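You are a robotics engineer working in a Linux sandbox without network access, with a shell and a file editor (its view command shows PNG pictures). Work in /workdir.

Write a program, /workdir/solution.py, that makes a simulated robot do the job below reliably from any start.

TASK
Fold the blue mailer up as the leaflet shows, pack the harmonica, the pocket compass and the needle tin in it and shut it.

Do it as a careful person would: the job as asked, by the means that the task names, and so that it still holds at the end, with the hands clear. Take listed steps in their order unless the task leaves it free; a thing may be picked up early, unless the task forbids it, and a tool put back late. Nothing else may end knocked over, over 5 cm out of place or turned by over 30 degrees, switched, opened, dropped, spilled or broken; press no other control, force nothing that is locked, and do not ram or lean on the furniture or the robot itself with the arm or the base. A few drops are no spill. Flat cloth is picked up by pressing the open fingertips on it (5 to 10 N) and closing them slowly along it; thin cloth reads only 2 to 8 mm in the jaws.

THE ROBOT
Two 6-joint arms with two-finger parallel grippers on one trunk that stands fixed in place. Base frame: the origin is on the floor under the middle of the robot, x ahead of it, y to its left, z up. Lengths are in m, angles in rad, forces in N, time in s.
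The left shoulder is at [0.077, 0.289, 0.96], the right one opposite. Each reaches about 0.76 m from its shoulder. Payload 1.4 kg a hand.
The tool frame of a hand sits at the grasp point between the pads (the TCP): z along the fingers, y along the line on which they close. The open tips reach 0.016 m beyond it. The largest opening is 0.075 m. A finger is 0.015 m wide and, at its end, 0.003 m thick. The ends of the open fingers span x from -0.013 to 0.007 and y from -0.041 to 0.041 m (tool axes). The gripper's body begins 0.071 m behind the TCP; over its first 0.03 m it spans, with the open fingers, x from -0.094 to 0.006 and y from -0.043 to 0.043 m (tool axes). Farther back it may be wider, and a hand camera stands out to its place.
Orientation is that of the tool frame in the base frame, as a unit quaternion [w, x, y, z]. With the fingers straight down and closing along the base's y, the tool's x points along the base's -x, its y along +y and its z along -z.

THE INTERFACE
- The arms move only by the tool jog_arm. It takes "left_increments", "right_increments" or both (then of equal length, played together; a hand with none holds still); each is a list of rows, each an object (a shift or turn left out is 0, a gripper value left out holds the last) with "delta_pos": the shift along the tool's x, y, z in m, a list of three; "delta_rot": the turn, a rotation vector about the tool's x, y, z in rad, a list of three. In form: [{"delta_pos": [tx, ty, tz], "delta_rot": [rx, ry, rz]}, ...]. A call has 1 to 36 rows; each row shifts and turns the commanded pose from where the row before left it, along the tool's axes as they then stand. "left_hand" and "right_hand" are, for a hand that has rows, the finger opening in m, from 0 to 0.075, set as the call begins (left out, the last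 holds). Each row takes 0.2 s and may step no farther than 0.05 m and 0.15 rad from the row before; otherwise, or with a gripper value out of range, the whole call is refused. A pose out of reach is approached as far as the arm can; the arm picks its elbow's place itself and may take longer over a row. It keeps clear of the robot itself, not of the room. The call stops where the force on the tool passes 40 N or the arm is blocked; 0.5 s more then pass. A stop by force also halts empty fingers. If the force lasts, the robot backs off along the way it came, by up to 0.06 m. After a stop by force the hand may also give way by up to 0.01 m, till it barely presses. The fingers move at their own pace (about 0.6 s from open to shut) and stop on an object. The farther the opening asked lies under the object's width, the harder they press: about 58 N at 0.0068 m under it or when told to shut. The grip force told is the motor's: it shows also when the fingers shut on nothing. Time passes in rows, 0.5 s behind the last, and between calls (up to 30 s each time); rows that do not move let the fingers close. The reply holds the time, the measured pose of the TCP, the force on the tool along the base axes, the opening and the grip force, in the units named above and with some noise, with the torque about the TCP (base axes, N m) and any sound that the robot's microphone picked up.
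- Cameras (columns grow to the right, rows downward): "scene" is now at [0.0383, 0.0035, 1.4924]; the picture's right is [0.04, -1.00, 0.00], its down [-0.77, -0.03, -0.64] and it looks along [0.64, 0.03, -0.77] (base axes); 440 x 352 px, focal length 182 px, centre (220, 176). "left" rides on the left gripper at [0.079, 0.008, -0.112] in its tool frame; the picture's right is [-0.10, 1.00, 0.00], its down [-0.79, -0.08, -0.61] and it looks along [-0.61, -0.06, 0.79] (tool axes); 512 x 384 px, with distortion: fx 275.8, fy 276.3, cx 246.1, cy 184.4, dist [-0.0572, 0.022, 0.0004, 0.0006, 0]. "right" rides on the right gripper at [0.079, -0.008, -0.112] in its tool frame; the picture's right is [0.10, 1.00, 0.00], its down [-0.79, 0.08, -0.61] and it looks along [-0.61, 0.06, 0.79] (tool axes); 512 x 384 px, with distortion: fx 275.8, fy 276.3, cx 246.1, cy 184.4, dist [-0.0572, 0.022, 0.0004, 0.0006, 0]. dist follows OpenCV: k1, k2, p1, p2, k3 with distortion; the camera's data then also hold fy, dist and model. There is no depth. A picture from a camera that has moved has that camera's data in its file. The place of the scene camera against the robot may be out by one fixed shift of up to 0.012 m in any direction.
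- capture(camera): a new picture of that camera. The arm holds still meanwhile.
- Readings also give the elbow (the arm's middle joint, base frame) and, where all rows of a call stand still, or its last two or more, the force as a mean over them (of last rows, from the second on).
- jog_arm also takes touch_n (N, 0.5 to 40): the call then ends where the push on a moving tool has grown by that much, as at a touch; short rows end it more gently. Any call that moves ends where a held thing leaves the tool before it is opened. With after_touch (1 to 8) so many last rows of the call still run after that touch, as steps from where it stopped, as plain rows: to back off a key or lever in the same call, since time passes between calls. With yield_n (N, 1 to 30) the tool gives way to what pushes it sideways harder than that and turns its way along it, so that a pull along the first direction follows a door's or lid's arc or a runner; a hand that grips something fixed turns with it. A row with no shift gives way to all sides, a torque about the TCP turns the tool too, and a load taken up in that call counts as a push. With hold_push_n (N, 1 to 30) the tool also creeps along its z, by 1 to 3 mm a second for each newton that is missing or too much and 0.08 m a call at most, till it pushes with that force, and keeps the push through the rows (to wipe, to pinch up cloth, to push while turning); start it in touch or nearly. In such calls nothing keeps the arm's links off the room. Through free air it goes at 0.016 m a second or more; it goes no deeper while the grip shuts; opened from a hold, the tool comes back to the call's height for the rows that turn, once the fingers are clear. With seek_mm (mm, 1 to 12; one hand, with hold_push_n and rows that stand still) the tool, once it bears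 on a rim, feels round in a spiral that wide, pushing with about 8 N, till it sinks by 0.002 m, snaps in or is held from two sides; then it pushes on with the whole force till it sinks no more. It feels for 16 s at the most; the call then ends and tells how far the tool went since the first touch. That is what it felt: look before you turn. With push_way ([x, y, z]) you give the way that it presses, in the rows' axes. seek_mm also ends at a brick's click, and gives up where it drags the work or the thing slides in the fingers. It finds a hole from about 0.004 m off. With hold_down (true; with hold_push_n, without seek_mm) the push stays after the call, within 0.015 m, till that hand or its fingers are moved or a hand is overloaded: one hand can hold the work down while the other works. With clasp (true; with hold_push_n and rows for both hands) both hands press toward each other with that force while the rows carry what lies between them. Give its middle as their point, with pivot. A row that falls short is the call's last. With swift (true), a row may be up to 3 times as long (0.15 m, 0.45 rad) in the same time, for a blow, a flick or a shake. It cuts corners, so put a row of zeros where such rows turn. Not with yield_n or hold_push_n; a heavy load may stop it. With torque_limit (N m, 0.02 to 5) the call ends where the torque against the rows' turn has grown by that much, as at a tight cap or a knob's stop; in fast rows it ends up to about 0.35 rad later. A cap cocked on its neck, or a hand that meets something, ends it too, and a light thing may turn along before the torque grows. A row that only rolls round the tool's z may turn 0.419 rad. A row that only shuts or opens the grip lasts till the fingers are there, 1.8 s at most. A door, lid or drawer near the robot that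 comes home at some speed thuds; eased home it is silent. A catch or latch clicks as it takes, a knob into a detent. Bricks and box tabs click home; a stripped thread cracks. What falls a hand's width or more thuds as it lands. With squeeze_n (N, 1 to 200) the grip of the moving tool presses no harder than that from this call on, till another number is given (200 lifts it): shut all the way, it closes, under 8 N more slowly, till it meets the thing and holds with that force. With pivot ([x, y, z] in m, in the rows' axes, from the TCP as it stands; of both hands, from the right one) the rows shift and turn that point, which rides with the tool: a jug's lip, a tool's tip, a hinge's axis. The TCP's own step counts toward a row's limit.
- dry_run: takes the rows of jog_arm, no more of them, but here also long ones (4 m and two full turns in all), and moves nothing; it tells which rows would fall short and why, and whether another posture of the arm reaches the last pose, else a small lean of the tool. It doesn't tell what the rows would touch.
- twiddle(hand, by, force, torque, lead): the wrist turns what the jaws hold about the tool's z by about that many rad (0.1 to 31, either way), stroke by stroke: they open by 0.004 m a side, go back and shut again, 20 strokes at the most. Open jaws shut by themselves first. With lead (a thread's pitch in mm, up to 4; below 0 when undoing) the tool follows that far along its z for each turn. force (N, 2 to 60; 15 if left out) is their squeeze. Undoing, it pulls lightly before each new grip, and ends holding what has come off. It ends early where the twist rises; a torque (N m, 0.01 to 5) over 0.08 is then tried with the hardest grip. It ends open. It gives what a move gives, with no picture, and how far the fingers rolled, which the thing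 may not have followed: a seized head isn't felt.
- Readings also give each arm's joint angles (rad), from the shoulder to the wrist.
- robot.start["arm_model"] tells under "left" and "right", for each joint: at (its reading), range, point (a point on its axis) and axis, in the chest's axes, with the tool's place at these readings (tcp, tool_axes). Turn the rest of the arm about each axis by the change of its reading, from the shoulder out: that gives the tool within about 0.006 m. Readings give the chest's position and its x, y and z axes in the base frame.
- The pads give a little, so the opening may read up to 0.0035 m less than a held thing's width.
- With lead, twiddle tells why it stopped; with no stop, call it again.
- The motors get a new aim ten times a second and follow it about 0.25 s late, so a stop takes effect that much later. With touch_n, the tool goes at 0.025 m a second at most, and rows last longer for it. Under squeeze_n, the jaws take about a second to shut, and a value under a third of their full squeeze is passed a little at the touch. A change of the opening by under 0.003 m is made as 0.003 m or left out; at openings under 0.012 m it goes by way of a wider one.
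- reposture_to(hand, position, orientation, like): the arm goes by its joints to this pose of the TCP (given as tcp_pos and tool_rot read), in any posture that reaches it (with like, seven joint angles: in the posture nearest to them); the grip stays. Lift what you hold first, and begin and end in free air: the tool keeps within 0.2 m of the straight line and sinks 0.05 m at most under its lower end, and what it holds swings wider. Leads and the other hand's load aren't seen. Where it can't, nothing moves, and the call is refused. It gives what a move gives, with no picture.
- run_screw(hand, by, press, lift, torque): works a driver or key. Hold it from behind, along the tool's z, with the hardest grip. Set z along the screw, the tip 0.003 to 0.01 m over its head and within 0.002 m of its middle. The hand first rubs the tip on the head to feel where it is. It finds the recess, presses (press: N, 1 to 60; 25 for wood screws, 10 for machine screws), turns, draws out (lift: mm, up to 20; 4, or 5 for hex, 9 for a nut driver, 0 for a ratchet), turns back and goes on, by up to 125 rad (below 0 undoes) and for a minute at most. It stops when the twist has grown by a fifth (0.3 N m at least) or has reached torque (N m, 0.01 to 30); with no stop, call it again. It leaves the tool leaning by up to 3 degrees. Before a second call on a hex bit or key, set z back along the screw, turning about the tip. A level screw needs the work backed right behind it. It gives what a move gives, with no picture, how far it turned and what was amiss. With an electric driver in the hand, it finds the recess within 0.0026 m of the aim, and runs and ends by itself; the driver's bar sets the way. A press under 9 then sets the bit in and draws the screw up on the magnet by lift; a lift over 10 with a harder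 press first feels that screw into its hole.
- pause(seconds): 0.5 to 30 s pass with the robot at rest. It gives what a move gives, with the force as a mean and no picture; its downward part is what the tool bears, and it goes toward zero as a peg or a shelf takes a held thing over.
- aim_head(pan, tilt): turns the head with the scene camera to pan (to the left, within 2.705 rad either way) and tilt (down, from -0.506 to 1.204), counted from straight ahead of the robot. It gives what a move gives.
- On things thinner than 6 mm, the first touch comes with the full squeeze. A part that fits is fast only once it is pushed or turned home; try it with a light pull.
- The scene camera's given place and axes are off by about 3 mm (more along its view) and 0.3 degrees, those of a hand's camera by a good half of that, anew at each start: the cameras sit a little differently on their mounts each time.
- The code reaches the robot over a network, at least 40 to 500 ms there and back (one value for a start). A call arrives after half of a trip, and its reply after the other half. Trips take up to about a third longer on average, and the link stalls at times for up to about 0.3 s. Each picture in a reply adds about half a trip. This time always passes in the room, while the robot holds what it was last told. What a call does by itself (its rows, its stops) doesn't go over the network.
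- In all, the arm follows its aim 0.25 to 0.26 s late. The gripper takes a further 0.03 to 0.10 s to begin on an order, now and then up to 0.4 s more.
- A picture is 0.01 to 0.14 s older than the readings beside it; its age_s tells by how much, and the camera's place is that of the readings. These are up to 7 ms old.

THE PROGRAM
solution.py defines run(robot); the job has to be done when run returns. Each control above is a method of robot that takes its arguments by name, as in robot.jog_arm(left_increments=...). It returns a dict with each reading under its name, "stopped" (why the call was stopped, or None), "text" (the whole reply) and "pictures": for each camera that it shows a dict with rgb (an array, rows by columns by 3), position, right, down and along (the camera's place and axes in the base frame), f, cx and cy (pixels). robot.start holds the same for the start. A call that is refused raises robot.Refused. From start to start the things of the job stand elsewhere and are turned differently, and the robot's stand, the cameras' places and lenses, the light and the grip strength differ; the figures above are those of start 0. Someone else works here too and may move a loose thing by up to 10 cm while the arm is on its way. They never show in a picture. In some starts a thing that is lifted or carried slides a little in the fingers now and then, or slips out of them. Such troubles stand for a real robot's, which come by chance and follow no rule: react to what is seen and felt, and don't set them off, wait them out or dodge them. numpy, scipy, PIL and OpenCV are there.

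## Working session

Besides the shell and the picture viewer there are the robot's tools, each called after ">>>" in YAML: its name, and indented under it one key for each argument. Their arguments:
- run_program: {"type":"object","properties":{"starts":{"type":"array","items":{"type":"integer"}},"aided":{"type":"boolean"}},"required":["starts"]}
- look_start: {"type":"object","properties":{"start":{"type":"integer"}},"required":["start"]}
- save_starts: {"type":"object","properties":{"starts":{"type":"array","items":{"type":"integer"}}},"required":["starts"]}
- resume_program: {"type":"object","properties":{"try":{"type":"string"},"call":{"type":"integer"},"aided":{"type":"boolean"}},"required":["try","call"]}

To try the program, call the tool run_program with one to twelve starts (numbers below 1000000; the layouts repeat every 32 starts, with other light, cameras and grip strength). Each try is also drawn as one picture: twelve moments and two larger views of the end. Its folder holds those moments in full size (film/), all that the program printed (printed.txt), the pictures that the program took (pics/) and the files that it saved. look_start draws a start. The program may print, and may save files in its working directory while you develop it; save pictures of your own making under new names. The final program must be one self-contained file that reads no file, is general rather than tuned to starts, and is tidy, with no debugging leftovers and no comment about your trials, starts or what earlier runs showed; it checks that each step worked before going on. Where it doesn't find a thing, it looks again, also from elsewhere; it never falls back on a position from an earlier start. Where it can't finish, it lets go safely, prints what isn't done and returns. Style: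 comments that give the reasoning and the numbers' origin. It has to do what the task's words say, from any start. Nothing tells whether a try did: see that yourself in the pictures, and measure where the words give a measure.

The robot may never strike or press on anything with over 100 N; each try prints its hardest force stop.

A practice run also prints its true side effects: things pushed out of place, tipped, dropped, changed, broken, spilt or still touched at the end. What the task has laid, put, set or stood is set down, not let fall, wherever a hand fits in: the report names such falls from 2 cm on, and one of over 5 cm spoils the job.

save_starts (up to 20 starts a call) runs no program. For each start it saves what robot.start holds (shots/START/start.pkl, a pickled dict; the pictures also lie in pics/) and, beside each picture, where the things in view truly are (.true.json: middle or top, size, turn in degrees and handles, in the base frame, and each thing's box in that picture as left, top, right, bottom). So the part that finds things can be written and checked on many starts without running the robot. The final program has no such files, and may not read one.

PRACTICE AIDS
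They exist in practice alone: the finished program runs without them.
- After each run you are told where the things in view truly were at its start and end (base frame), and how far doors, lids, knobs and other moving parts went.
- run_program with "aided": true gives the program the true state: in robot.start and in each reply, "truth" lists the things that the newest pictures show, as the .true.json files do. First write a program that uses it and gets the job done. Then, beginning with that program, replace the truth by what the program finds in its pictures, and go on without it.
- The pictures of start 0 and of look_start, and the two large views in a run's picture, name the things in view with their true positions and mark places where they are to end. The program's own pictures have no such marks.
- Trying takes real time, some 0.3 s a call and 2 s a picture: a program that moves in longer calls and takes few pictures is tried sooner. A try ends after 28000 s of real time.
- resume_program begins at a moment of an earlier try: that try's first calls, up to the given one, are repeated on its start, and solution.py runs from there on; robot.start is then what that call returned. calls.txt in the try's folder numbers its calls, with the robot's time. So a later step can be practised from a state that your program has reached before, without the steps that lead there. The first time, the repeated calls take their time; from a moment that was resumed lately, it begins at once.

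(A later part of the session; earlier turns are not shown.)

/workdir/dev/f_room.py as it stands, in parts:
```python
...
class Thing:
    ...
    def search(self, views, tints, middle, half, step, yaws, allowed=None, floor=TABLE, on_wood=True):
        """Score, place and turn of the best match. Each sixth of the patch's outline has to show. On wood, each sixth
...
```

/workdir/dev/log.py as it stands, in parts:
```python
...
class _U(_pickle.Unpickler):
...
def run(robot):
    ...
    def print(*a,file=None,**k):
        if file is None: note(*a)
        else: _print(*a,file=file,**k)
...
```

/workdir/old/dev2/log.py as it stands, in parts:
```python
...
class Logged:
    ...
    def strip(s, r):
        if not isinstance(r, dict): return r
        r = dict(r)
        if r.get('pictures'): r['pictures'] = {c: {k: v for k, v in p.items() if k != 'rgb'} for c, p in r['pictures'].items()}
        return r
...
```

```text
truly, at the start (base frame, m): blue mailer middle [0.454, -0.143, 0.741], turned -103.0 degrees; harmonica middle [0.742, -0.288, 0.748], turned -75.0 degrees; blue mailer inside top [0.458, -0.144, 0.743], turned -103.0 degrees; pocket compass middle [0.579, -0.334, 0.748], turned -155.0 degrees; needle tin middle [0.483, 0.146, 0.748], turned 78.0 degrees; blue mailer right wall top middle [0.419, -0.294, 0.741], turned to -0.0 degrees (shut 90.0, open 0.0); blue mailer right front ear middle [0.35, -0.229, 0.741], turned to -0.0 degrees (shut 90.0, open 0.0); blue mailer right outer wall middle [0.427, -0.26, 0.741], turned to 0.0 degrees (shut 90.0, open 0.0); blue mailer right inner wall middle [0.411, -0.327, 0.741], turned to -0.0 degrees (shut 90.0, open 0.0); blue mailer right back ear middle [0.509, -0.266, 0.741], turned to 0.0 degrees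 (shut 90.0, open 0.0); blue mailer left front ear middle [0.399, -0.02, 0.741], turned to -0.0 degrees (shut 90.0, open 0.0); blue mailer front wall middle [0.373, -0.124, 0.741], turned to 0.0 degrees (shut 90.0, open 0.0); blue mailer back wall middle [0.535, -0.162, 0.741], turned to -0.0 degrees (shut 90.0, open 0.0); blue mailer left outer wall middle [0.481, -0.026, 0.741], turned to 0.0 degrees (shut 90.0, open 0.0); blue mailer right lid wing middle [0.591, -0.278, 0.741], turned to -0.0 degrees (shut 90.0, open 0.0); blue mailer left wall top middle [0.489, 0.008, 0.741], turned to -0.0 degrees (shut 90.0, open 0.0)
truly, at the end (base frame, m): blue mailer left wall top middle [0.411, 0.137, 0.804], turned to 92.0 degrees (shut 90.0, open 0.0); blue mailer left outer wall middle [0.41, 0.14, 0.773], turned to 89.6 degrees (shut 90.0, open 0.0); blue mailer left inner wall middle [0.411, 0.133, 0.774], turned to 87.3 degrees (shut 90.0, open 0.0); blue mailer left lid wing middle [0.412, 0.125, 0.779], turned to 98.4 degrees (shut 90.0, open 0.0); blue mailer lid middle [0.414, 0.052, 0.802], turned to 91.5 degrees (shut 90.0, open 0.0); blue mailer front wall middle [0.361, 0.05, 0.773], turned to 89.2 degrees (shut 90.0, open 0.0); blue mailer right wall top middle [0.416, -0.034, 0.805], turned to 82.5 degrees (shut 90.0, open 0.0); blue mailer right outer wall middle [0.416, -0.037, 0.773], turned to 89.6 degrees (shut 90.0, open 0.0); blue mailer back wall middle [0.464, 0.053, 0.773], turned to 91.2 degrees (shut 90.0, open 0.0); blue mailer right inner wall middle [0.416, -0.03, 0.775], turned to 96.7 degrees (shut 90.0, open 0.0); copper shield can middle [0.455, -0.67, 0.773], turned -90.0 degrees
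truly, parts that move: blue mailer right wall top turns from 90 (shut) to 0 (open) degrees: -0 at the start, -0.1 to 85.4 on the way, 82.5 at the end; blue mailer right front ear turns from 90 (shut) to 0 (open) degrees: -0 at the start, -17.4 to 144.7 on the way, 89.4 at the end; blue mailer right outer wall turns from 90 (shut) to 0 (open) degrees: 0 at the start, 0 to 90.5 on the way, 89.6 at the end; blue mailer right inner wall turns from 90 (shut) to 0 (open) degrees: -0 at the start, -0 to 110.6 on the way, 96.7 at the end; blue mailer right back ear turns from 90 (shut) to 0 (open) degrees: 0 at the start, -18.5 to 141.5 on the way, 89.4 at the end; blue mailer left front ear turns from 90 (shut) to 0 (open) degrees: -0 at the start, -17.4 to 149.5 on the way, 89.4 at the end; blue mailer front wall turns from 90 (shut) to 0 (open) degrees: 0 at the start, 0 to 142.7 on the way, 89.2 at the end; blue mailer back wall turns from 90 (shut) to 0 (open) degrees: -0 at the start, -0.1 to 143.1 on the way, 91.2 at the end
1081 trouble: an arm could not follow its path @ send:347<follow:374<rest:392<rest:2214<set_down:1354<pack:1441<put_in:2045
all steps done

start 45: the program ran to its end; ended at 1664 s after 1303 calls; force stops 0; side effects: none; picture: runs/078_start45/film.png
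truly, at the start (base frame, m): blue mailer middle [0.469, 0.072, 0.741], turned -18.0 degrees; harmonica middle [0.422, -0.323, 0.748], turned 170.0 degrees; blue mailer inside top [0.47, 0.076, 0.743], turned -18.0 degrees; pocket compass middle [0.459, -0.174, 0.748], turned 68.0 degrees; needle tin middle [0.533, 0.516, 0.748], turned 133.0 degrees; blue mailer left inner wall middle [0.289, 0.129, 0.741], turned to -0.0 degrees (shut 90.0, open 0.0); blue mailer left wall top middle [0.321, 0.119, 0.741], turned to -0.0 degrees (shut 90.0, open 0.0); blue mailer left outer wall middle [0.354, 0.108, 0.741], turned to -0.0 degrees (shut 90.0, open 0.0); blue mailer left front ear middle [0.341, 0.027, 0.741], turned to -0.0 degrees (shut 90.0, open 0.0); blue mailer left back ear middle [0.391, 0.182, 0.741], turned to 0.0 degrees (shut 90.0, open 0.0); blue mailer front wall middle [0.443, -0.007, 0.741], turned to 0.0 degrees (shut 90.0, open 0.0); blue mailer left lid wing middle [0.424, 0.259, 0.741], turned to 0.0 degrees (shut 90.0, open 0.0); blue mailer back wall middle [0.494, 0.151, 0.741], turned to -0.0 degrees (shut 90.0, open 0.0); blue mailer right front ear middle [0.546, -0.039, 0.741], turned to -0.0 degrees (shut 90.0, open 0.0); blue mailer lid middle [0.519, 0.228, 0.741], turned to -0.0 degrees (shut 90.0, open 0.0); blue mailer right outer wall middle [0.583, 0.035, 0.741], turned to -0.0 degrees (shut 90.0, open 0.0)
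truly, at the end (base frame, m): copper shield can middle [0.405, -0.47, 0.773], turned -90.0 degrees; blue mailer left wall top middle [0.391, 0.144, 0.804], turned to 91.4 degrees (shut 90.0, open 0.0); blue mailer left outer wall middle [0.391, 0.147, 0.773], turned to 89.6 degrees (shut 90.0, open 0.0); blue mailer left inner wall middle [0.391, 0.14, 0.774], turned to 88.0 degrees (shut 90.0, open 0.0); blue mailer left lid wing middle [0.393, 0.131, 0.78], turned to 101.4 degrees (shut 90.0, open 0.0); copper shield can middle [0.405, -0.56, 0.773], turned -90.0 degrees; blue mailer lid middle [0.393, 0.059, 0.802], turned to 91.4 degrees (shut 90.0, open 0.0); silvered amplifier tube middle [0.527, -0.482, 0.79], turned -90.0 degrees; blue mailer front wall middle [0.341, 0.058, 0.773], turned to 89.2 degrees (shut 90.0, open 0.0); blue mailer right wall top middle [0.395, -0.026, 0.804], turned to 91.6 degrees (shut 90.0, open 0.0); blue mailer back wall middle [0.444, 0.06, 0.773], turned to 91.2 degrees (shut 90.0, open 0.0); amber detector tube middle [0.527, -0.548, 0.79], turned -90.0 degrees; blue mailer right outer wall middle [0.395, -0.03, 0.773], turned to 89.6 degrees (shut 90.0, open 0.0); silvered amplifier tube middle [0.593, -0.449, 0.79], turned -90.0 degrees; blue mailer right inner wall middle [0.395, -0.023, 0.774], turned to 87.7 degrees (shut 90.0, open 0.0); blue mailer right lid wing middle [0.396, -0.016, 0.779], turned to 95.7 degrees (shut 90.0, open 0.0)
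truly, parts that move: blue mailer left inner wall turns from 90 (shut) to 0 (open) degrees: -0 at the start, -0.1 to 109.7 on the way, 88 at the end; blue mailer left wall top turns from 90 (shut) to 0 (open) degrees: -0 at the start, -0.1 to 99.7 on the way, 91.4 at the end; blue mailer left outer wall turns from 90 (shut) to 0 (open) degrees: -0 at the start, -1.1 to 90.4 on the way, 89.6 at the end; blue mailer left front ear turns from 90 (shut) to 0 (open) degrees: -0 at the start, -49.1 to 146.8 on the way, 89.5 at the end; blue mailer left back ear turns from 90 (shut) to 0 (open) degrees: 0 at the start, -27.9 to 147.3 on the way, 89.5 at the end; blue mailer front wall turns from 90 (shut) to 0 (open) degrees: 0 at the start, 0 to 152.3 on the way, 89.2 at the end; blue mailer left lid wing turns from 90 (shut) to 0 (open) degrees: 0 at the start, -0.4 to 169.5 on the way, 101.4 at the end; blue mailer back wall turns from 90 (shut) to 0 (open) degrees: -0 at the start, -0 to 147 on the way, 91.2 at the end
986 trouble: stopped in row 5 (left hand): the held thing left the tool; the commanded pose is now the measured one @ follow:383<travel:1107<pack:1438
all steps done

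start 34: the program ran to its end; ended at 1927 s after 1696 calls; force stops 0; side effects: none; picture: runs/078_start34/film.png
truly, at the start (base frame, m): blue mailer middle [0.453, 0.195, 0.741], turned -161.0 degrees; harmonica middle [0.585, -0.193, 0.748], turned -74.0 degrees; blue mailer inside top [0.454, 0.191, 0.743], turned -161.0 degrees; pocket compass middle [0.447, -0.135, 0.748], turned 41.0 degrees; needle tin middle [0.533, 0.422, 0.748], turned 115.0 degrees; blue mailer right lid wing middle [0.41, 0.007, 0.741], turned to 0.0 degrees (shut 90.0, open 0.0); blue mailer right back ear middle [0.377, 0.083, 0.741], turned to 0.0 degrees (shut 90.0, open 0.0); blue mailer right front ear middle [0.325, 0.238, 0.741], turned to -0.0 degrees (shut 90.0, open 0.0); blue mailer right outer wall middle [0.339, 0.156, 0.741], turned to -0.0 degrees (shut 90.0, open 0.0); blue mailer tuck flap middle [0.53, -0.035, 0.741], turned to -0.0 degrees (shut 90.0, open 0.0); blue mailer right wall top middle [0.306, 0.145, 0.741], turned to -0.0 degrees (shut 90.0, open 0.0); blue mailer right inner wall middle [0.274, 0.135, 0.741], turned to -0.0 degrees (shut 90.0, open 0.0); blue mailer front wall middle [0.426, 0.273, 0.741], turned to 0.0 degrees (shut 90.0, open 0.0); blue mailer lid middle [0.505, 0.039, 0.741], turned to -0.0 degrees (shut 90.0, open 0.0); blue mailer back wall middle [0.479, 0.116, 0.741], turned to -0.0 degrees (shut 90.0, open 0.0); blue mailer left front ear middle [0.529, 0.306, 0.741], turned to -0.0 degrees (shut 90.0, open 0.0)
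truly, at the end (base frame, m): blue mailer middle [0.383, 0.073, 0.741], turned -75.0 degrees; harmonica middle [0.411, 0.076, 0.751], turned 104.0 degrees; blue mailer inside top [0.386, 0.074, 0.743], turned -75.0 degrees; pocket compass middle [0.365, 0.032, 0.751], turned 63.0 degrees; needle tin middle [0.353, 0.084, 0.751], turned -164.0 degrees; blue mailer left wall top middle [0.361, 0.155, 0.804], turned to 90.9 degrees (shut 90.0, open 0.0); blue mailer left lid wing middle [0.361, 0.142, 0.814], turned to 100.5 degrees (shut 90.0, open 0.0); blue mailer left outer wall middle [0.36, 0.159, 0.773], turned to 89.6 degrees (shut 90.0, open 0.0); copper shield can middle [0.355, -0.52, 0.773], turned -90.0 degrees; blue mailer left inner wall middle [0.362, 0.152, 0.774], turned to 88.5 degrees (shut 90.0, open 0.0); blue mailer tuck flap middle [0.326, 0.058, 0.87], turned to 12.5 degrees (shut 90.0, open 0.0); blue mailer lid middle [0.391, 0.075, 0.832], turned to 55.0 degrees (shut 90.0, open 0.0); silvered amplifier tube middle [0.477, -0.532, 0.79], turned -90.0 degrees; blue mailer front wall middle [0.333, 0.06, 0.773], turned to 90.3 degrees (shut 90.0, open 0.0); copper shield can middle [0.355, -0.61, 0.773], turned -90.0 degrees; blue mailer back wall middle [0.432, 0.086, 0.773], turned to 91.0 degrees (shut 90.0, open 0.0)
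truly, parts that move: blue mailer right lid wing turns from 90 (shut) to 0 (open) degrees: 0 at the start, -0.2 to 156 on the way, 91 at the end; blue mailer right back ear turns from 90 (shut) to 0 (open) degrees: 0 at the start, -27.9 to 143.6 on the way, 89.5 at the end; blue mailer right front ear turns from 90 (shut) to 0 (open) degrees: -0 at the start, -21.5 to 143.8 on the way, 89.4 at the end; blue mailer right outer wall turns from 90 (shut) to 0 (open) degrees: -0 at the start, -0 to 90.4 on the way, 89.6 at the end; blue mailer tuck flap turns from 90 (shut) to 0 (open) degrees: -0 at the start, -1 to 61 on the way, 12.5 at the end; blue mailer right wall top turns from 90 (shut) to 0 (open) degrees: -0 at the start, -0.1 to 98.9 on the way, 91.5 at the end; blue mailer right inner wall turns from 90 (shut) to 0 (open) degrees: -0 at the start, -0 to 94.3 on the way, 87.9 at the end; blue mailer front wall turns from 90 (shut) to 0 (open) degrees: 0 at the start, 0 to 144.2 on the way, 90.3 at the end
1303 trouble: the lid stands at 55 degrees only @ check:1956<shut:2066
1432 trouble: the lid stands at 56 degrees only @ check:1956<shut:2066
1559 trouble: the lid stands at 56 degrees only @ check:1956<shut:2066
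1694 trouble: the lid stands at 56 degrees only @ check:1956<shut:2066
TROUBLE the lid stands at 56 degrees only @ insist:2116<steps:2174

start 37: the program ran to its end; ended at 1709 s after 1250 calls; force stops 0; side effects: none; picture: runs/078_start37/film.png
truly, at the start (base frame, m): blue mailer middle [0.454, -0.012, 0.741], turned -37.0 degrees; harmonica middle [0.422, -0.254, 0.748], turned 62.0 degrees; blue mailer inside top [0.456, -0.008, 0.743], turned -37.0 degrees; pocket compass middle [0.555, -0.207, 0.748], turned -112.0 degrees; needle tin middle [0.378, 0.35, 0.748], turned 15.0 degrees; blue mailer left inner wall middle [0.303, 0.102, 0.741], turned to -0.0 degrees (shut 90.0, open 0.0); blue mailer left wall top middle [0.33, 0.081, 0.741], turned to -0.0 degrees (shut 90.0, open 0.0); blue mailer left outer wall middle [0.358, 0.06, 0.741], turned to -0.0 degrees (shut 90.0, open 0.0); blue mailer left front ear middle [0.319, -0.012, 0.741], turned to -0.0 degrees (shut 90.0, open 0.0); copper shield can middle [0.355, -0.62, 0.773], turned -90.0 degrees; blue mailer left back ear middle [0.417, 0.118, 0.741], turned to 0.0 degrees (shut 90.0, open 0.0); blue mailer front wall middle [0.404, -0.078, 0.741], turned to 0.0 degrees (shut 90.0, open 0.0); copper shield can middle [0.355, -0.71, 0.773], turned -90.0 degrees; silvered amplifier tube middle [0.477, -0.632, 0.79], turned -90.0 degrees; blue mailer left lid wing middle [0.472, 0.18, 0.741], turned to 0.0 degrees (shut 90.0, open 0.0); blue mailer back wall middle [0.504, 0.055, 0.741], turned to -0.0 degrees (shut 90.0, open 0.0)
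truly, at the end (base frame, m): blue mailer left wall top middle [0.414, 0.147, 0.804], turned to 92.8 degrees (shut 90.0, open 0.0); blue mailer left outer wall middle [0.414, 0.15, 0.773], turned to 89.6 degrees (shut 90.0, open 0.0); blue mailer left inner wall middle [0.414, 0.143, 0.774], turned to 86.5 degrees (shut 90.0, open 0.0); blue mailer left lid wing middle [0.415, 0.134, 0.78], turned to 102.3 degrees (shut 90.0, open 0.0); blue mailer lid middle [0.413, 0.062, 0.802], turned to 91.5 degrees (shut 90.0, open 0.0); blue mailer front wall middle [0.361, 0.062, 0.773], turned to 89.2 degrees (shut 90.0, open 0.0); blue mailer tuck flap middle [0.364, 0.062, 0.772], turned to 88.1 degrees (shut 90.0, open 0.0); copper shield can middle [0.355, -0.62, 0.773], turned -90.0 degrees; blue mailer right wall top middle [0.412, -0.023, 0.805], turned to 82.1 degrees (shut 90.0, open 0.0); blue mailer back wall middle [0.464, 0.061, 0.773], turned to 91.2 degrees (shut 90.0, open 0.0); blue mailer right outer wall middle [0.412, -0.027, 0.773], turned to 89.6 degrees (shut 90.0, open 0.0); blue mailer right inner wall middle [0.412, -0.02, 0.775], turned to 97.2 degrees (shut 90.0, open 0.0); silvered amplifier tube middle [0.477, -0.632, 0.79], turned -90.0 degrees; silvered amplifier tube middle [0.543, -0.599, 0.79], turned -90.0 degrees; copper shield can middle [0.355, -0.71, 0.773], turned -90.0 degrees; amber detector tube middle [0.477, -0.698, 0.79], turned -90.0 degrees
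truly, parts that move: blue mailer left inner wall turns from 90 (shut) to 0 (open) degrees: -0 at the start, -0 to 111.4 on the way, 86.5 at the end; blue mailer left wall top turns from 90 (shut) to 0 (open) degrees: -0 at the start, -0 to 99.7 on the way, 92.8 at the end; blue mailer left outer wall turns from 90 (shut) to 0 (open) degrees: -0 at the start, -1.3 to 90.4 on the way, 89.6 at the end; blue mailer left front ear turns from 90 (shut) to 0 (open) degrees: -0 at the start, -21.8 to 147.9 on the way, 89.4 at the end; blue mailer left back ear turns from 90 (shut) to 0 (open) degrees: 0 at the start, -24 to 144.5 on the way, 89.5 at the end; blue mailer front wall turns from 90 (shut) to 0 (open) degrees: 0 at the start, 0 to 144.3 on the way, 89.2 at the end; blue mailer left lid wing turns from 90 (shut) to 0 (open) degrees: 0 at the start, -0.5 to 172 on the way, 102.3 at the end; blue mailer back wall turns from 90 (shut) to 0 (open) degrees: -0 at the start, -0.1 to 145.1 on the way, 91.2 at the end
all steps done

start 41: the program ran to its end; ended at 1259 s after 1120 calls; force stops 1, the hardest at 40 N; side effects: none; picture: runs/078_start41/film.png
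truly, at the start (base frame, m): blue mailer middle [0.376, 0.114, 0.741], turned -56.0 degrees; harmonica middle [0.458, -0.251, 0.748], turned -102.0 degrees; blue mailer inside top [0.379, 0.116, 0.743], turned -56.0 degrees; pocket compass middle [0.449, -0.14, 0.748], turned -20.0 degrees; needle tin middle [0.356, 0.363, 0.748], turned -154.0 degrees; blue mailer right front ear middle [0.369, -0.021, 0.741], turned to -0.0 degrees (shut 90.0, open 0.0); blue mailer left front ear middle [0.248, 0.157, 0.741], turned to -0.0 degrees (shut 90.0, open 0.0); blue mailer left outer wall middle [0.308, 0.213, 0.741], turned to -0.0 degrees (shut 90.0, open 0.0); blue mailer front wall middle [0.307, 0.067, 0.741], turned to 0.0 degrees (shut 90.0, open 0.0); blue mailer left wall top middle [0.288, 0.242, 0.741], turned to -0.0 degrees (shut 90.0, open 0.0); blue mailer right wall top middle [0.463, -0.014, 0.741], turned to -0.0 degrees (shut 90.0, open 0.0); blue mailer right outer wall middle [0.443, 0.015, 0.741], turned to -0.0 degrees (shut 90.0, open 0.0); blue mailer left inner wall middle [0.269, 0.27, 0.741], turned to -0.0 degrees (shut 90.0, open 0.0); blue mailer right inner wall middle [0.482, -0.042, 0.741], turned to -0.0 degrees (shut 90.0, open 0.0); blue mailer left back ear middle [0.383, 0.249, 0.741], turned to 0.0 degrees (shut 90.0, open 0.0); blue mailer back wall middle [0.444, 0.161, 0.741], turned to -0.0 degrees (shut 90.0, open 0.0)
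truly, at the end (base frame, m): blue mailer middle [0.427, 0.047, 0.741], turned -84.0 degrees; harmonica middle [0.456, -0.349, 0.748], turned 172.0 degrees; blue mailer inside top [0.431, 0.047, 0.743], turned -84.0 degrees; pocket compass middle [0.571, -0.247, 0.748], turned -36.0 degrees; needle tin middle [0.354, 0.46, 0.748], turned -151.0 degrees; copper shield can middle [0.355, -0.47, 0.773], turned -90.0 degrees; blue mailer left inner wall middle [0.409, 0.234, 0.743], turned to 0.6 degrees (shut 90.0, open 0.0); blue mailer left lid wing middle [0.475, 0.152, 0.854], turned to -0.3 degrees (shut 90.0, open 0.0); blue mailer left wall top middle [0.412, 0.201, 0.742], turned to 0.8 degrees (shut 90.0, open 0.0); silvered amplifier tube middle [0.477, -0.482, 0.79], turned -90.0 degrees; blue mailer left front ear middle [0.389, 0.129, 0.772], turned to 86.7 degrees (shut 90.0, open 0.0); blue mailer left outer wall middle [0.415, 0.166, 0.742], turned to 0.3 degrees (shut 90.0, open 0.0); copper shield can middle [0.355, -0.56, 0.773], turned -90.0 degrees; blue mailer left back ear middle [0.447, 0.135, 0.772], turned to 88.2 degrees (shut 90.0, open 0.0); silvered amplifier tube middle [0.543, -0.449, 0.79], turned -90.0 degrees; amber detector tube middle [0.477, -0.548, 0.79], turned -90.0 degrees
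truly, parts that move: blue mailer right front ear turns from 90 (shut) to 0 (open) degrees: -0 at the start, -27.7 to 146.4 on the way, 89.4 at the end; blue mailer left front ear turns from 90 (shut) to 0 (open) degrees: -0 at the start, -27.7 to 147.2 on the way, 86.7 at the end; blue mailer left outer wall turns from 90 (shut) to 0 (open) degrees: -0 at the start, -0 to 4.5 on the way, 0.3 at the end; blue mailer front wall turns from 90 (shut) to 0 (open) degrees: 0 at the start, 0 to 146.4 on the way, 88.5 at the end; blue mailer left wall top turns from 90 (shut) to 0 (open) degrees: -0 at the start, -0.1 to 1.1 on the way, 0.8 at the end; blue mailer right wall top turns from 90 (shut) to 0 (open) degrees: -0 at the start, -0.2 to 99.5 on the way, 91.9 at the end; blue mailer right outer wall turns from 90 (shut) to 0 (open) degrees: -0 at the start, -0.1 to 90.4 on the way, 89.6 at the end; blue mailer left inner wall turns from 90 (shut) to 0 (open) degrees: -0 at the start, -0.1 to 0.9 on the way, 0.6 at the end
797 trouble: the right side has not clicked home @ fold_side:2027
901 trouble: the right side has not clicked home @ fold_side:2027
1005 trouble: the right side has not clicked home @ fold_side:2027
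1111 trouble: the right side has not clicked home @ fold_side:2027
TROUBLE the right side has not clicked home @ insist:2116<steps:2174

start 44: the program ran to its end; ended at 1906 s after 1433 calls; force stops 0; side effects: none; picture: runs/078_start44/film.png
truly, at the start (base frame, m): blue mailer middle [0.476, -0.004, 0.741], turned -138.0 degrees; harmonica middle [0.5, -0.299, 0.748], turned 115.0 degrees; blue mailer inside top [0.479, -0.007, 0.743], turned -138.0 degrees; pocket compass middle [0.403, -0.316, 0.748], turned -62.0 degrees; needle tin middle [0.422, 0.386, 0.748], turned 76.0 degrees; blue mailer right inner wall middle [0.336, -0.131, 0.741], turned to -0.0 degrees (shut 90.0, open 0.0); blue mailer right wall top middle [0.361, -0.108, 0.741], turned to -0.0 degrees (shut 90.0, open 0.0); blue mailer right outer wall middle [0.387, -0.085, 0.741], turned to -0.0 degrees (shut 90.0, open 0.0); blue mailer right back ear middle [0.451, -0.137, 0.741], turned to 0.0 degrees (shut 90.0, open 0.0); blue mailer right front ear middle [0.341, -0.016, 0.741], turned to -0.0 degrees (shut 90.0, open 0.0); blue mailer right lid wing middle [0.512, -0.193, 0.741], turned to 0.0 degrees (shut 90.0, open 0.0); blue mailer back wall middle [0.532, -0.066, 0.741], turned to -0.0 degrees (shut 90.0, open 0.0); blue mailer lid middle [0.586, -0.126, 0.741], turned to -0.0 degrees (shut 90.0, open 0.0); blue mailer front wall middle [0.42, 0.057, 0.741], turned to 0.0 degrees (shut 90.0, open 0.0); blue mailer tuck flap middle [0.638, -0.184, 0.741], turned to -0.0 degrees (shut 90.0, open 0.0); blue mailer left front ear middle [0.501, 0.129, 0.741], turned to -0.0 degrees (shut 90.0, open 0.0)
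truly, at the end (base frame, m): blue mailer middle [0.422, 0.048, 0.741], turned -91.0 degrees; harmonica middle [0.451, 0.046, 0.751], turned -92.0 degrees; blue mailer inside top [0.426, 0.048, 0.743], turned -91.0 degrees; pocket compass middle [0.409, 0.025, 0.751], turned -60.0 degrees; needle tin middle [0.414, 0.077, 0.751], turned -1.0 degrees; blue mailer left lid wing middle [0.449, 0.121, 0.853], turned to 100.4 degrees (shut 90.0, open 0.0); blue mailer left wall top middle [0.423, 0.134, 0.804], turned to 92.2 degrees (shut 90.0, open 0.0); blue mailer left outer wall middle [0.423, 0.137, 0.773], turned to 89.6 degrees (shut 90.0, open 0.0); blue mailer left inner wall middle [0.423, 0.13, 0.774], turned to 87.1 degrees (shut 90.0, open 0.0); blue mailer tuck flap middle [0.447, 0.048, 0.923], turned to 44.6 degrees (shut 90.0, open 0.0); copper shield can middle [0.455, -0.57, 0.773], turned -90.0 degrees; blue mailer front wall middle [0.37, 0.049, 0.773], turned to 89.7 degrees (shut 90.0, open 0.0); blue mailer lid middle [0.47, 0.048, 0.854], turned to 1.6 degrees (shut 90.0, open 0.0); blue mailer right lid wing middle [0.446, -0.026, 0.853], turned to 97.0 degrees (shut 90.0, open 0.0); blue mailer right wall top middle [0.421, -0.037, 0.804], turned to 92.6 degrees (shut 90.0, open 0.0); blue mailer right front ear middle [0.392, -0.036, 0.772], turned to 89.4 degrees (shut 90.0, open 0.0)
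truly, parts that move: blue mailer right inner wall turns from 90 (shut) to 0 (open) degrees: -0 at the start, -0 to 110.4 on the way, 86.7 at the end; blue mailer right wall top turns from 90 (shut) to 0 (open) degrees: -0 at the start, -0.1 to 99.5 on the way, 92.6 at the end; blue mailer right outer wall turns from 90 (shut) to 0 (open) degrees: -0 at the start, -0 to 90.4 on the way, 89.6 at the end; blue mailer right back ear turns from 90 (shut) to 0 (open) degrees: 0 at the start, -19.1 to 141.4 on the way, 89.4 at the end; blue mailer right front ear turns from 90 (shut) to 0 (open) degrees: -0 at the start, -27.9 to 145.3 on the way, 89.4 at the end; blue mailer right lid wing turns from 90 (shut) to 0 (open) degrees: 0 at the start, 0 to 162.1 on the way, 97 at the end; blue mailer back wall turns from 90 (shut) to 0 (open) degrees: -0 at the start, -0.1 to 143.3 on the way, 90.9 at the end; blue mailer lid turns from 90 (shut) to 0 (open) degrees: -0 at the start, -17 to 9.1 on the way, 1.6 at the end
142 trouble: the pocket compass is nowhere to be seen @ take_stock:1467
262 trouble: stopped in row 9 (right hand): the held thing left the tool; the commanded pose is now the measured one @ follow:383<travel:1107<lay:1360
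1353 trouble: stopped in row 2 (left hand): the arm was blocked; the commanded pose is now the measured one @ follow:383<carry:1649<bend_tuck:1871<fol
1378 trouble: the left hand has missed the tuck flap @ close_on:1616<pinch:1606<pinch_tuck:1628<fold_wing:2050
1403 trouble: the left hand has missed the tuck flap @ close_on:1616<pinch:1606<pinch_tuck:1628<fold_wing:2050
1427 trouble: the left hand has missed the tuck flap @ close_on:1616<pinch:1606<pinch_tuck:1628<fold_wing:2050
TROUBLE the left hand has missed the tuck flap @ insist:2116<steps:2174

start 52: the program ran to its end; ended at 1774 s after 1277 calls; force stops 1, the hardest at 40 N; side effects: none; picture: runs/078_start52/film.png
truly, at the start (base frame, m): blue mailer middle [0.447, 0.061, 0.741], turned -82.0 degrees; harmonica middle [0.338, -0.141, 0.748], turned -89.0 degrees; blue mailer inside top [0.451, 0.061, 0.743], turned -82.0 degrees; pocket compass middle [0.554, -0.285, 0.748], turned -116.0 degrees; needle tin middle [0.442, 0.428, 0.748], turned 111.0 degrees; copper shield can middle [0.405, -0.57, 0.773], turned -90.0 degrees; copper shield can middle [0.405, -0.66, 0.773], turned -90.0 degrees; blue mailer left front ear middle [0.352, 0.157, 0.741], turned to -0.0 degrees (shut 90.0, open 0.0); silvered amplifier tube middle [0.527, -0.582, 0.79], turned -90.0 degrees; blue mailer front wall middle [0.365, 0.05, 0.741], turned to 0.0 degrees (shut 90.0, open 0.0); blue mailer left outer wall middle [0.432, 0.18, 0.741], turned to -0.0 degrees (shut 90.0, open 0.0); blue mailer left wall top middle [0.427, 0.214, 0.741], turned to -0.0 degrees (shut 90.0, open 0.0); blue mailer left inner wall middle [0.423, 0.248, 0.741], turned to -0.0 degrees (shut 90.0, open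 0.0); amber detector tube middle [0.527, -0.648, 0.79], turned -90.0 degrees; silvered amplifier tube middle [0.593, -0.549, 0.79], turned -90.0 degrees; tube holder middle [0.56, -0.615, 0.748], turned -90.0 degrees
truly, at the end (base frame, m): blue mailer middle [0.412, -0.029, 0.741], turned -90.0 degrees; harmonica middle [0.353, -0.432, 0.748], turned 157.0 degrees; blue mailer inside top [0.416, -0.029, 0.743], turned -90.0 degrees; pocket compass middle [0.554, -0.285, 0.748], turned -116.0 degrees; needle tin middle [0.442, 0.428, 0.748], turned 111.0 degrees; blue mailer right lid wing middle [0.471, -0.129, 0.854], turned to 0.6 degrees (shut 90.0, open 0.0); blue mailer right wall top middle [0.413, -0.114, 0.805], turned to 88.2 degrees (shut 90.0, open 0.0); blue mailer right outer wall middle [0.413, -0.118, 0.773], turned to 89.6 degrees (shut 90.0, open 0.0); blue mailer right inner wall middle [0.413, -0.11, 0.774], turned to 91.1 degrees (shut 90.0, open 0.0); copper shield can middle [0.405, -0.57, 0.773], turned -90.0 degrees; blue mailer left lid wing middle [0.47, 0.071, 0.854], turned to 0.7 degrees (shut 90.0, open 0.0); blue mailer left wall top middle [0.412, 0.056, 0.804], turned to 93.5 degrees (shut 90.0, open 0.0); blue mailer left front ear middle [0.382, 0.056, 0.772], turned to 89.4 degrees (shut 90.0, open 0.0); blue mailer tuck flap middle [0.472, -0.029, 0.931], turned to 19.7 degrees (shut 90.0, open 0.0); blue mailer left outer wall middle [0.412, 0.059, 0.773], turned to 89.6 degrees (shut 90.0, open 0.0); blue mailer left inner wall middle [0.412, 0.052, 0.773], turned to 85.9 degrees (shut 90.0, open 0.0)
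truly, parts that move: blue mailer left front ear turns from 90 (shut) to 0 (open) degrees: -0 at the start, -27.9 to 147.7 on the way, 89.4 at the end; blue mailer front wall turns from 90 (shut) to 0 (open) degrees: 0 at the start, 0 to 146.9 on the way, 89.2 at the end; blue mailer left outer wall turns from 90 (shut) to 0 (open) degrees: -0 at the start, -0 to 90.4 on the way, 89.6 at the end; blue mailer left wall top turns from 90 (shut) to 0 (open) degrees: -0 at the start, -0 to 98.8 on the way, 93.5 at the end; blue mailer left inner wall turns from 90 (shut) to 0 (open) degrees: -0 at the start, -0.1 to 110 on the way, 85.9 at the end; blue mailer left back ear turns from 90 (shut) to 0 (open) degrees: 0 at the start, -27.9 to 139.7 on the way, 89.4 at the end; blue mailer right inner wall turns from 90 (shut) to 0 (open) degrees: -0 at the start, -0.1 to 111 on the way, 91.1 at the end; blue mailer right front ear turns from 90 (shut) to 0 (open) degrees: -0 at the start, -27.9 to 144.3 on the way, 89.4 at the end
730 trouble: the right side has not clicked home @ fold_side:2027
946 trouble: the left side has not clicked home @ fold_side:2027
1055 trouble: the left side has not clicked home @ fold_side:2027
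1161 trouble: the left side has not clicked home @ fold_side:2027
1267 trouble: the left side has not clicked home @ fold_side:2027
TROUBLE the left side has not clicked home @ insist:2116<steps:2174
```

```bash
cd /workdir; for d in runs/078_*; do echo "## $d $(grep -c . $d/log.txt) $(grep '=====' $d/notes.txt | tail -1)"; grep -E "trouble|TROUBLE" $d/notes.txt | cut -c1-170; done
```

```text
## runs/078_start34 1251 1177 ===== shut
1303 1303 trouble: the lid stands at 55 degrees only @ check:1956<shut:2066
1432 1432 trouble: the lid stands at 56 degrees only @ check:1956<shut:2066
1559 1559 trouble: the lid stands at 56 degrees only @ check:1956<shut:2066
1694 1694 trouble: the lid stands at 56 degrees only @ check:1956<shut:2066
1696 TROUBLE the lid stands at 56 degrees only @ insist:2116<steps:2174
## runs/078_start37 1005 1135 ===== shut
## runs/078_start41 889 666 ===== right_side
797 797 trouble: the right side has not clicked home @ fold_side:2027
901 901 trouble: the right side has not clicked home @ fold_side:2027
1005 1005 trouble: the right side has not clicked home @ fold_side:2027
1111 1111 trouble: the right side has not clicked home @ fold_side:2027
1120 TROUBLE the right side has not clicked home @ insist:2116<steps:2174
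## runs/078_start44 1155 1285 ===== right_wing
142 142 trouble: the pocket compass is nowhere to be seen @ take_stock:1467
262 262 trouble: stopped in row 9 (right hand): the held thing left the tool; the commanded pose is now the measured one @ follow:383<travel:1107<lay:1360<put_away:1380<p
1353 1353 trouble: stopped in row 2 (left hand): the arm was blocked; the commanded pose is now the measured one @ follow:383<carry:1649<bend_tuck:1871<fold_wing:2057
1378 1378 trouble: the left hand has missed the tuck flap @ close_on:1616<pinch:1606<pinch_tuck:1628<fold_wing:2050
1403 1403 trouble: the left hand has missed the tuck flap @ close_on:1616<pinch:1606<pinch_tuck:1628<fold_wing:2050
1427 1427 trouble: the left hand has missed the tuck flap @ close_on:1616<pinch:1606<pinch_tuck:1628<fold_wing:2050
1433 TROUBLE the left hand has missed the tuck flap @ insist:2116<steps:2174
## runs/078_start45 1052 1191 ===== shut
986 986 trouble: stopped in row 5 (left hand): the held thing left the tool; the commanded pose is now the measured one @ follow:383<travel:1107<pack:1438<put_in:2045
## runs/078_start47 993 1079 ===== right_wing
1147 1147 trouble: stopped in row 2 (left hand): the arm was blocked; the commanded pose is now the measured one @ follow:383<carry:1649<bend_tuck:1871<fold_wing:2057
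1172 1172 trouble: the left hand has missed the tuck flap @ close_on:1616<pinch:1606<pinch_tuck:1628<fold_wing:2050
1195 1195 trouble: the left hand has missed the tuck flap @ close_on:1616<pinch:1606<pinch_tuck:1628<fold_wing:2050
1220 1220 trouble: the left hand has missed the tuck flap @ close_on:1616<pinch:1606<pinch_tuck:1628<fold_wing:2050
1226 TROUBLE the left hand has missed the tuck flap @ insist:2116<steps:2174
## runs/078_start48 868 647 ===== right_side
782 782 trouble: the right outer wall stands at 73 degrees only @ check:1956<fold_side:2025
887 887 trouble: the right outer wall stands at 17 degrees only @ check:1956<fold_side:2025
961 961 trouble: the right side has not come up @ roll_in:1838<fold_side:2023
1069 1069 trouble: stopped in row 2 (right hand): the arm was blocked; the commanded pose is now the measured one @ follow:383<seat:1861<roll_in:1846<fold_side:2023
1078 TROUBLE stopped in row 2 (right hand): the arm was blocked; the commanded pose is now the measured one @ insist:2116<steps:2174
## runs/078_start52 1015 810 ===== left_side
730 730 trouble: the right side has not clicked home @ fold_side:2027
946 946 trouble: the left side has not clicked home @ fold_side:2027
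1055 1055 trouble: the left side has not clicked home @ fold_side:2027
1161 1161 trouble: the left side has not clicked home @ fold_side:2027
1267 1267 trouble: the left side has not clicked home @ fold_side:2027
1277 TROUBLE the left side has not clicked home @ insist:2116<steps:2174
## runs/078_start54 992 1133 ===== shut
## runs/078_start56 923 603 ===== right_side
740 740 trouble: the right outer wall stands at 54 degrees only @ check:1956<fold_side:2025
850 850 trouble: the right outer wall stands at 15 degrees only @ check:1956<fold_side:2025
990 990 trouble: the right outer wall stands at 16 degrees only @ check:1956<fold_side:2025
1136 1136 trouble: the right outer wall stands at 15 degrees only @ check:1956<fold_side:2025
1145 TROUBLE the right outer wall stands at 15 degrees only @ insist:2116<steps:2174
## runs/078_start57 1081 1257 ===== shut
1081 1081 trouble: an arm could not follow its path @ send:347<follow:374<rest:392<rest:2214<set_down:1354<pack:1441<put_in:2045
## runs/078_start60 1129 1214 ===== shut
151 151 trouble: stopped in row 3 (right hand): the held thing left the tool; the commanded pose is now the measured one @ follow:383<travel:1107<lay:1360<put_away:1380<p
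1332 1332 trouble: the left hand cannot reach [ 0.4 -0.2  0.8] (2 mm) @ posture:233<to:296<hold:1585<press_lid:1940<shut:2063
1370 1370 trouble: the left hand cannot reach [ 0.4 -0.   0.9] (19 mm) @ posture:233<travel:1078<approach:1567<close_lid:1921<shut:2062
1449 1449 trouble: an arm could not follow its path @ send:347<follow:374<steer:1119<close_lid:1928<shut:2062
1463 1463 trouble: an arm could not follow its path @ send:347<follow:374<travel:1107<approach:1567<back_up:1885<close_lid:1920<shut:2062
1468 TROUBLE an arm could not follow its path @ insist:2116<steps:2174
```

```bash
cd /workdir && cat > st.py <<'E'
import sys,re
# seat rows: python3 st.py run... (first attempt only unless -a)
for d in sys.argv[1:]:
    if d=='-a': continue
    print('##',d);on=False
    for l in open('runs/%s/notes.txt'%d):
        if '===== right_side' in l: on=True
        if '===== harmonica' in l: break
        if not on: continue
        n=l.split()[0];v=dict(re.findall(r'(\w+)=(-?[\d.]+)',l))
        if '  r {' in l:
            h='r' if 'row' in v and v.get('riw') and 'liw' not in v else 'l'
            m=re.search(r'grip ([\d.]+) gap ([\d.]+) \[(.*?)\] lean (\S+) F \[(.*?)\]',l)
            print(n,h,'o',(re.findall(r"opening': ([\d.]+)",l) or ['-'])[0],*['%.0f'%float(v[k]) for k in (h+'ow',h+'wt',h+'iw','fw','bw')],'g%.0f'%float(m[1]),m[2],*['%.0f'%float(x) for x in m[3].split()],'ln',m[4],'F',*['%.0f'%float(x) for x in m[5].split()])
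        elif '>>' in l: print(l.strip()[:75])
        elif 'M roll_in' in l: print(n,'M',re.search(r'err \S+ \S+ \S+',l)[0],*[x for x in l.split() if re.match('(fw|bw|.fe|.be|.ow|.wt|.iw)=',x)])
        elif 'trouble' in l:
            print(l.strip()[:70])
            if '-a' not in sys.argv: break
E
python3 st.py 078_start{48,56,41,52}
```

```text
## 078_start48
707 M err -3 1 -0.3 fw=81(+6) bw=90 lfe=89(-3) lbe=88 rfe=86 rbe=86(+7) row=38
734    >> 903.3 stopped in row 3 (right hand): the held thing left the tool
739 r o 0 90 70 110 83 90 g50 9.0 28 -87 16 ln 1.4 F -3 -2 7
742 r o - 90 70 110 83 90 g50 8.6 27 -88 14 ln 2.1 F -0 -0 15
744 r o 0.012 90 70 109 83 90 g2 12.2 26 -88 14 ln 2.6 F -2 -1 16
747 r o - 90 69 110 83 90 g10 13.8 24 -92 8 ln 7.1 F -6 -3 31
750 r o 0 90 68 112 83 90 g50 9.0 27 -89 15 ln 0.4 F -1 0 1
753 r o - 90 68 112 83 90 g50 8.6 23 -89 13 ln 1.8 F 1 1 5
755 r o 0.012 90 69 108 83 90 g3 12.2 20 -89 12 ln 2.1 F 2 3 7
758 r o - 90 69 108 83 90 g17 13.8 17 -92 6 ln 7.1 F -6 -4 34
759    >> 926.7 stopped in row 3 (right hand): the held thing left the tool
763 r o 0 90 70 111 83 90 g50 9.0 23 -87 14 ln 0.7 F -1 -1 2
766 r o - 90 70 110 83 90 g50 8.6 20 -86 14 ln 1.2 F 0 1 6
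768 r o 0.012 90 69 109 83 90 g3 12.2 20 -88 13 ln 1.1 F 1 -0 8
771 r o - 90 69 110 83 90 g18 13.4 17 -90 7 ln 7.1 F -6 -5 34
772    >> 939.6 stopped in row 2 (right hand): the held thing left the tool
782 782 trouble: the right outer wall stands at 73 degrees only @ chec
## 078_start56
662 M err -4 2 -0.2 fw=79(+11) bw=87 lfe=87(-3) lbe=84(+6) rfe=87(-4) rbe=78(+13) row=43
667 M err -4 1 0.2 fw=79(+10) bw=87 lfe=87(-3) lbe=84(+6) rfe=87(-4) rbe=78(+15) row=43(-3) rwt=1(+3)
697 r o 0 90 69 111 83 87 g50 8.5 29 -85 23 ln 0.3 F -4 -1 6
700 r o - 90 69 111 83 87 g50 8.5 27 -87 21 ln 0.9 F -2 1 12
702 r o 0.012 90 69 108 83 87 g3 13.0 20 -86 12 ln 1.8 F 1 1 11
705 r o - 90 69 108 83 87 g18 14.2 17 -88 6 ln 5.9 F -7 -4 31
706    >> 1151.6 stopped in row 3 (right hand): the held thing left the too
710 r o 0 90 70 111 83 87 g50 8.4 19 -84 14 ln 0.3 F -1 -0 0
713 r o - 90 70 110 83 87 g50 8.4 17 -87 12 ln 0.8 F 3 3 5
715 r o 0.012 90 69 109 81 86 g1 12.6 3 -90 3 ln 2.8 F 1 2 7
718 r o - 90 69 109 82 86 g8 13.3 6 -94 -2 ln 7.0 F -6 0 31
719    >> 1169.2 stopped in row 3 (right hand): the held thing left the too
723 r o 0 90 69 110 81 86 g50 8.5 8 -90 6 ln 1.0 F -1 -1 1
726 r o - 90 69 110 81 87 g50 8.5 7 -91 5 ln 1.0 F -1 0 6
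728 r o 0.012 90 69 109 81 86 g3 13.0 6 -93 4 ln 1.5 F 2 -0 6
731 r o - 90 69 108 83 87 g8 14.2 7 -94 -1 ln 4.7 F -9 -4 33
740 740 trouble: the right outer wall stands at 54 degrees only @ chec
## 078_start41
726 M err -3 1 0.3 fw=87(+6) bw=89 lfe=88(-4) lbe=90 rfe=87(-3) rbe=82(+10) row=42
751    >> 900.6 stopped in row 3 (right hand): the held thing left the tool
756 r o 0 90 70 110 87 90 g55 8.6 32 -85 17 ln -0.1 F -1 -2 4
759 r o - 90 70 110 87 90 g55 8.4 32 -89 16 ln 0.7 F -0 -0 10
761 r o 0.012 90 70 109 87 90 g0 12.5 30 -89 14 ln 1.0 F 2 -0 12
764 r o - 90 69 110 87 90 g8 14.1 28 -92 8 ln 5.7 F -3 -4 28
767 r o 0 90 67 113 87 90 g55 8.6 23 -87 15 ln -1.0 F 1 2 -1
770 r o - 90 68 112 87 90 g55 8.4 21 -89 14 ln 0.1 F 4 4 2
772 r o 0.012 90 70 108 87 90 g2 12.7 19 -90 13 ln 0.3 F 3 3 4
775 r o - 90 69 109 87 91 g20 13.7 17 -92 6 ln 6.8 F -8 -5 32
776    >> 922.9 stopped in row 3 (right hand): the held thing left the tool
780 r o 0 90 68 112 87 91 g55 8.4 17 -86 15 ln -0.7 F 2 0 0
783 r o - 90 68 112 87 91 g55 8.4 16 -88 14 ln -0.2 F 1 1 2
785 r o 0.012 90 69 110 85 91 g1 12.5 8 -89 9 ln 0.0 F 1 1 1
788 r o - 90 72 108 89 91 g8 13.9 12 -93 3 ln 4.8 F -8 -7 33
797 797 trouble: the right side has not clicked home @ fold_side:2027
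## 078_start52
658 M err -9 -1 -1.3 fw=82(+7) bw=87 lfe=85 lbe=76(+15) rfe=86 rbe=80(+11) row=42(+8)
663 M err -7 -2 -0.1 fw=82(+10) bw=87 lfe=85 lbe=76(+15) rfe=86 rbe=80(+13) row=42
691 r o 0 90 69 111 82 88 g59 8.4 27 -85 23 ln -0.3 F -0 1 3
694 r o - 90 70 111 82 88 g59 8.4 26 -88 22 ln 0.2 F -1 1 10
696 r o 0.012 90 69 109 85 88 g2 12.8 13 -88 7 ln 1.0 F 1 1 8
699 r o - 90 72 108 84 88 g6 13.4 10 -89 1 ln 5.3 F -9 -1 30
702 r o 0 90 75 105 82 88 g59 8.4 13 -87 6 ln 0.1 F -1 0 -2
705 r o - 90 75 105 82 88 g59 8.4 11 -90 5 ln 0.5 F 3 2 1
707 r o 0.012 90 80 100 82 88 g2 12.6 10 -91 5 ln 2.2 F 4 2 2
710 r o - 90 80 100 82 88 g8 13.8 8 -92 -2 ln 5.4 F -8 -0 29
713 r o 0 90 78 102 82 88 g59 8.4 13 -87 6 ln 0.7 F -2 -1 0
716 r o - 90 78 102 82 88 g59 8.4 11 -87 5 ln 0.8 F 5 0 5
718 r o 0.012 90 78 102 82 88 g0 12.5 10 -88 4 ln 0.9 F 1 0 5
721 r o - 90 79 101 83 88 g6 13.4 9 -91 -0 ln 3.7 F -6 -3 28
730 730 trouble: the right side has not clicked home @ fold_side:2027
```

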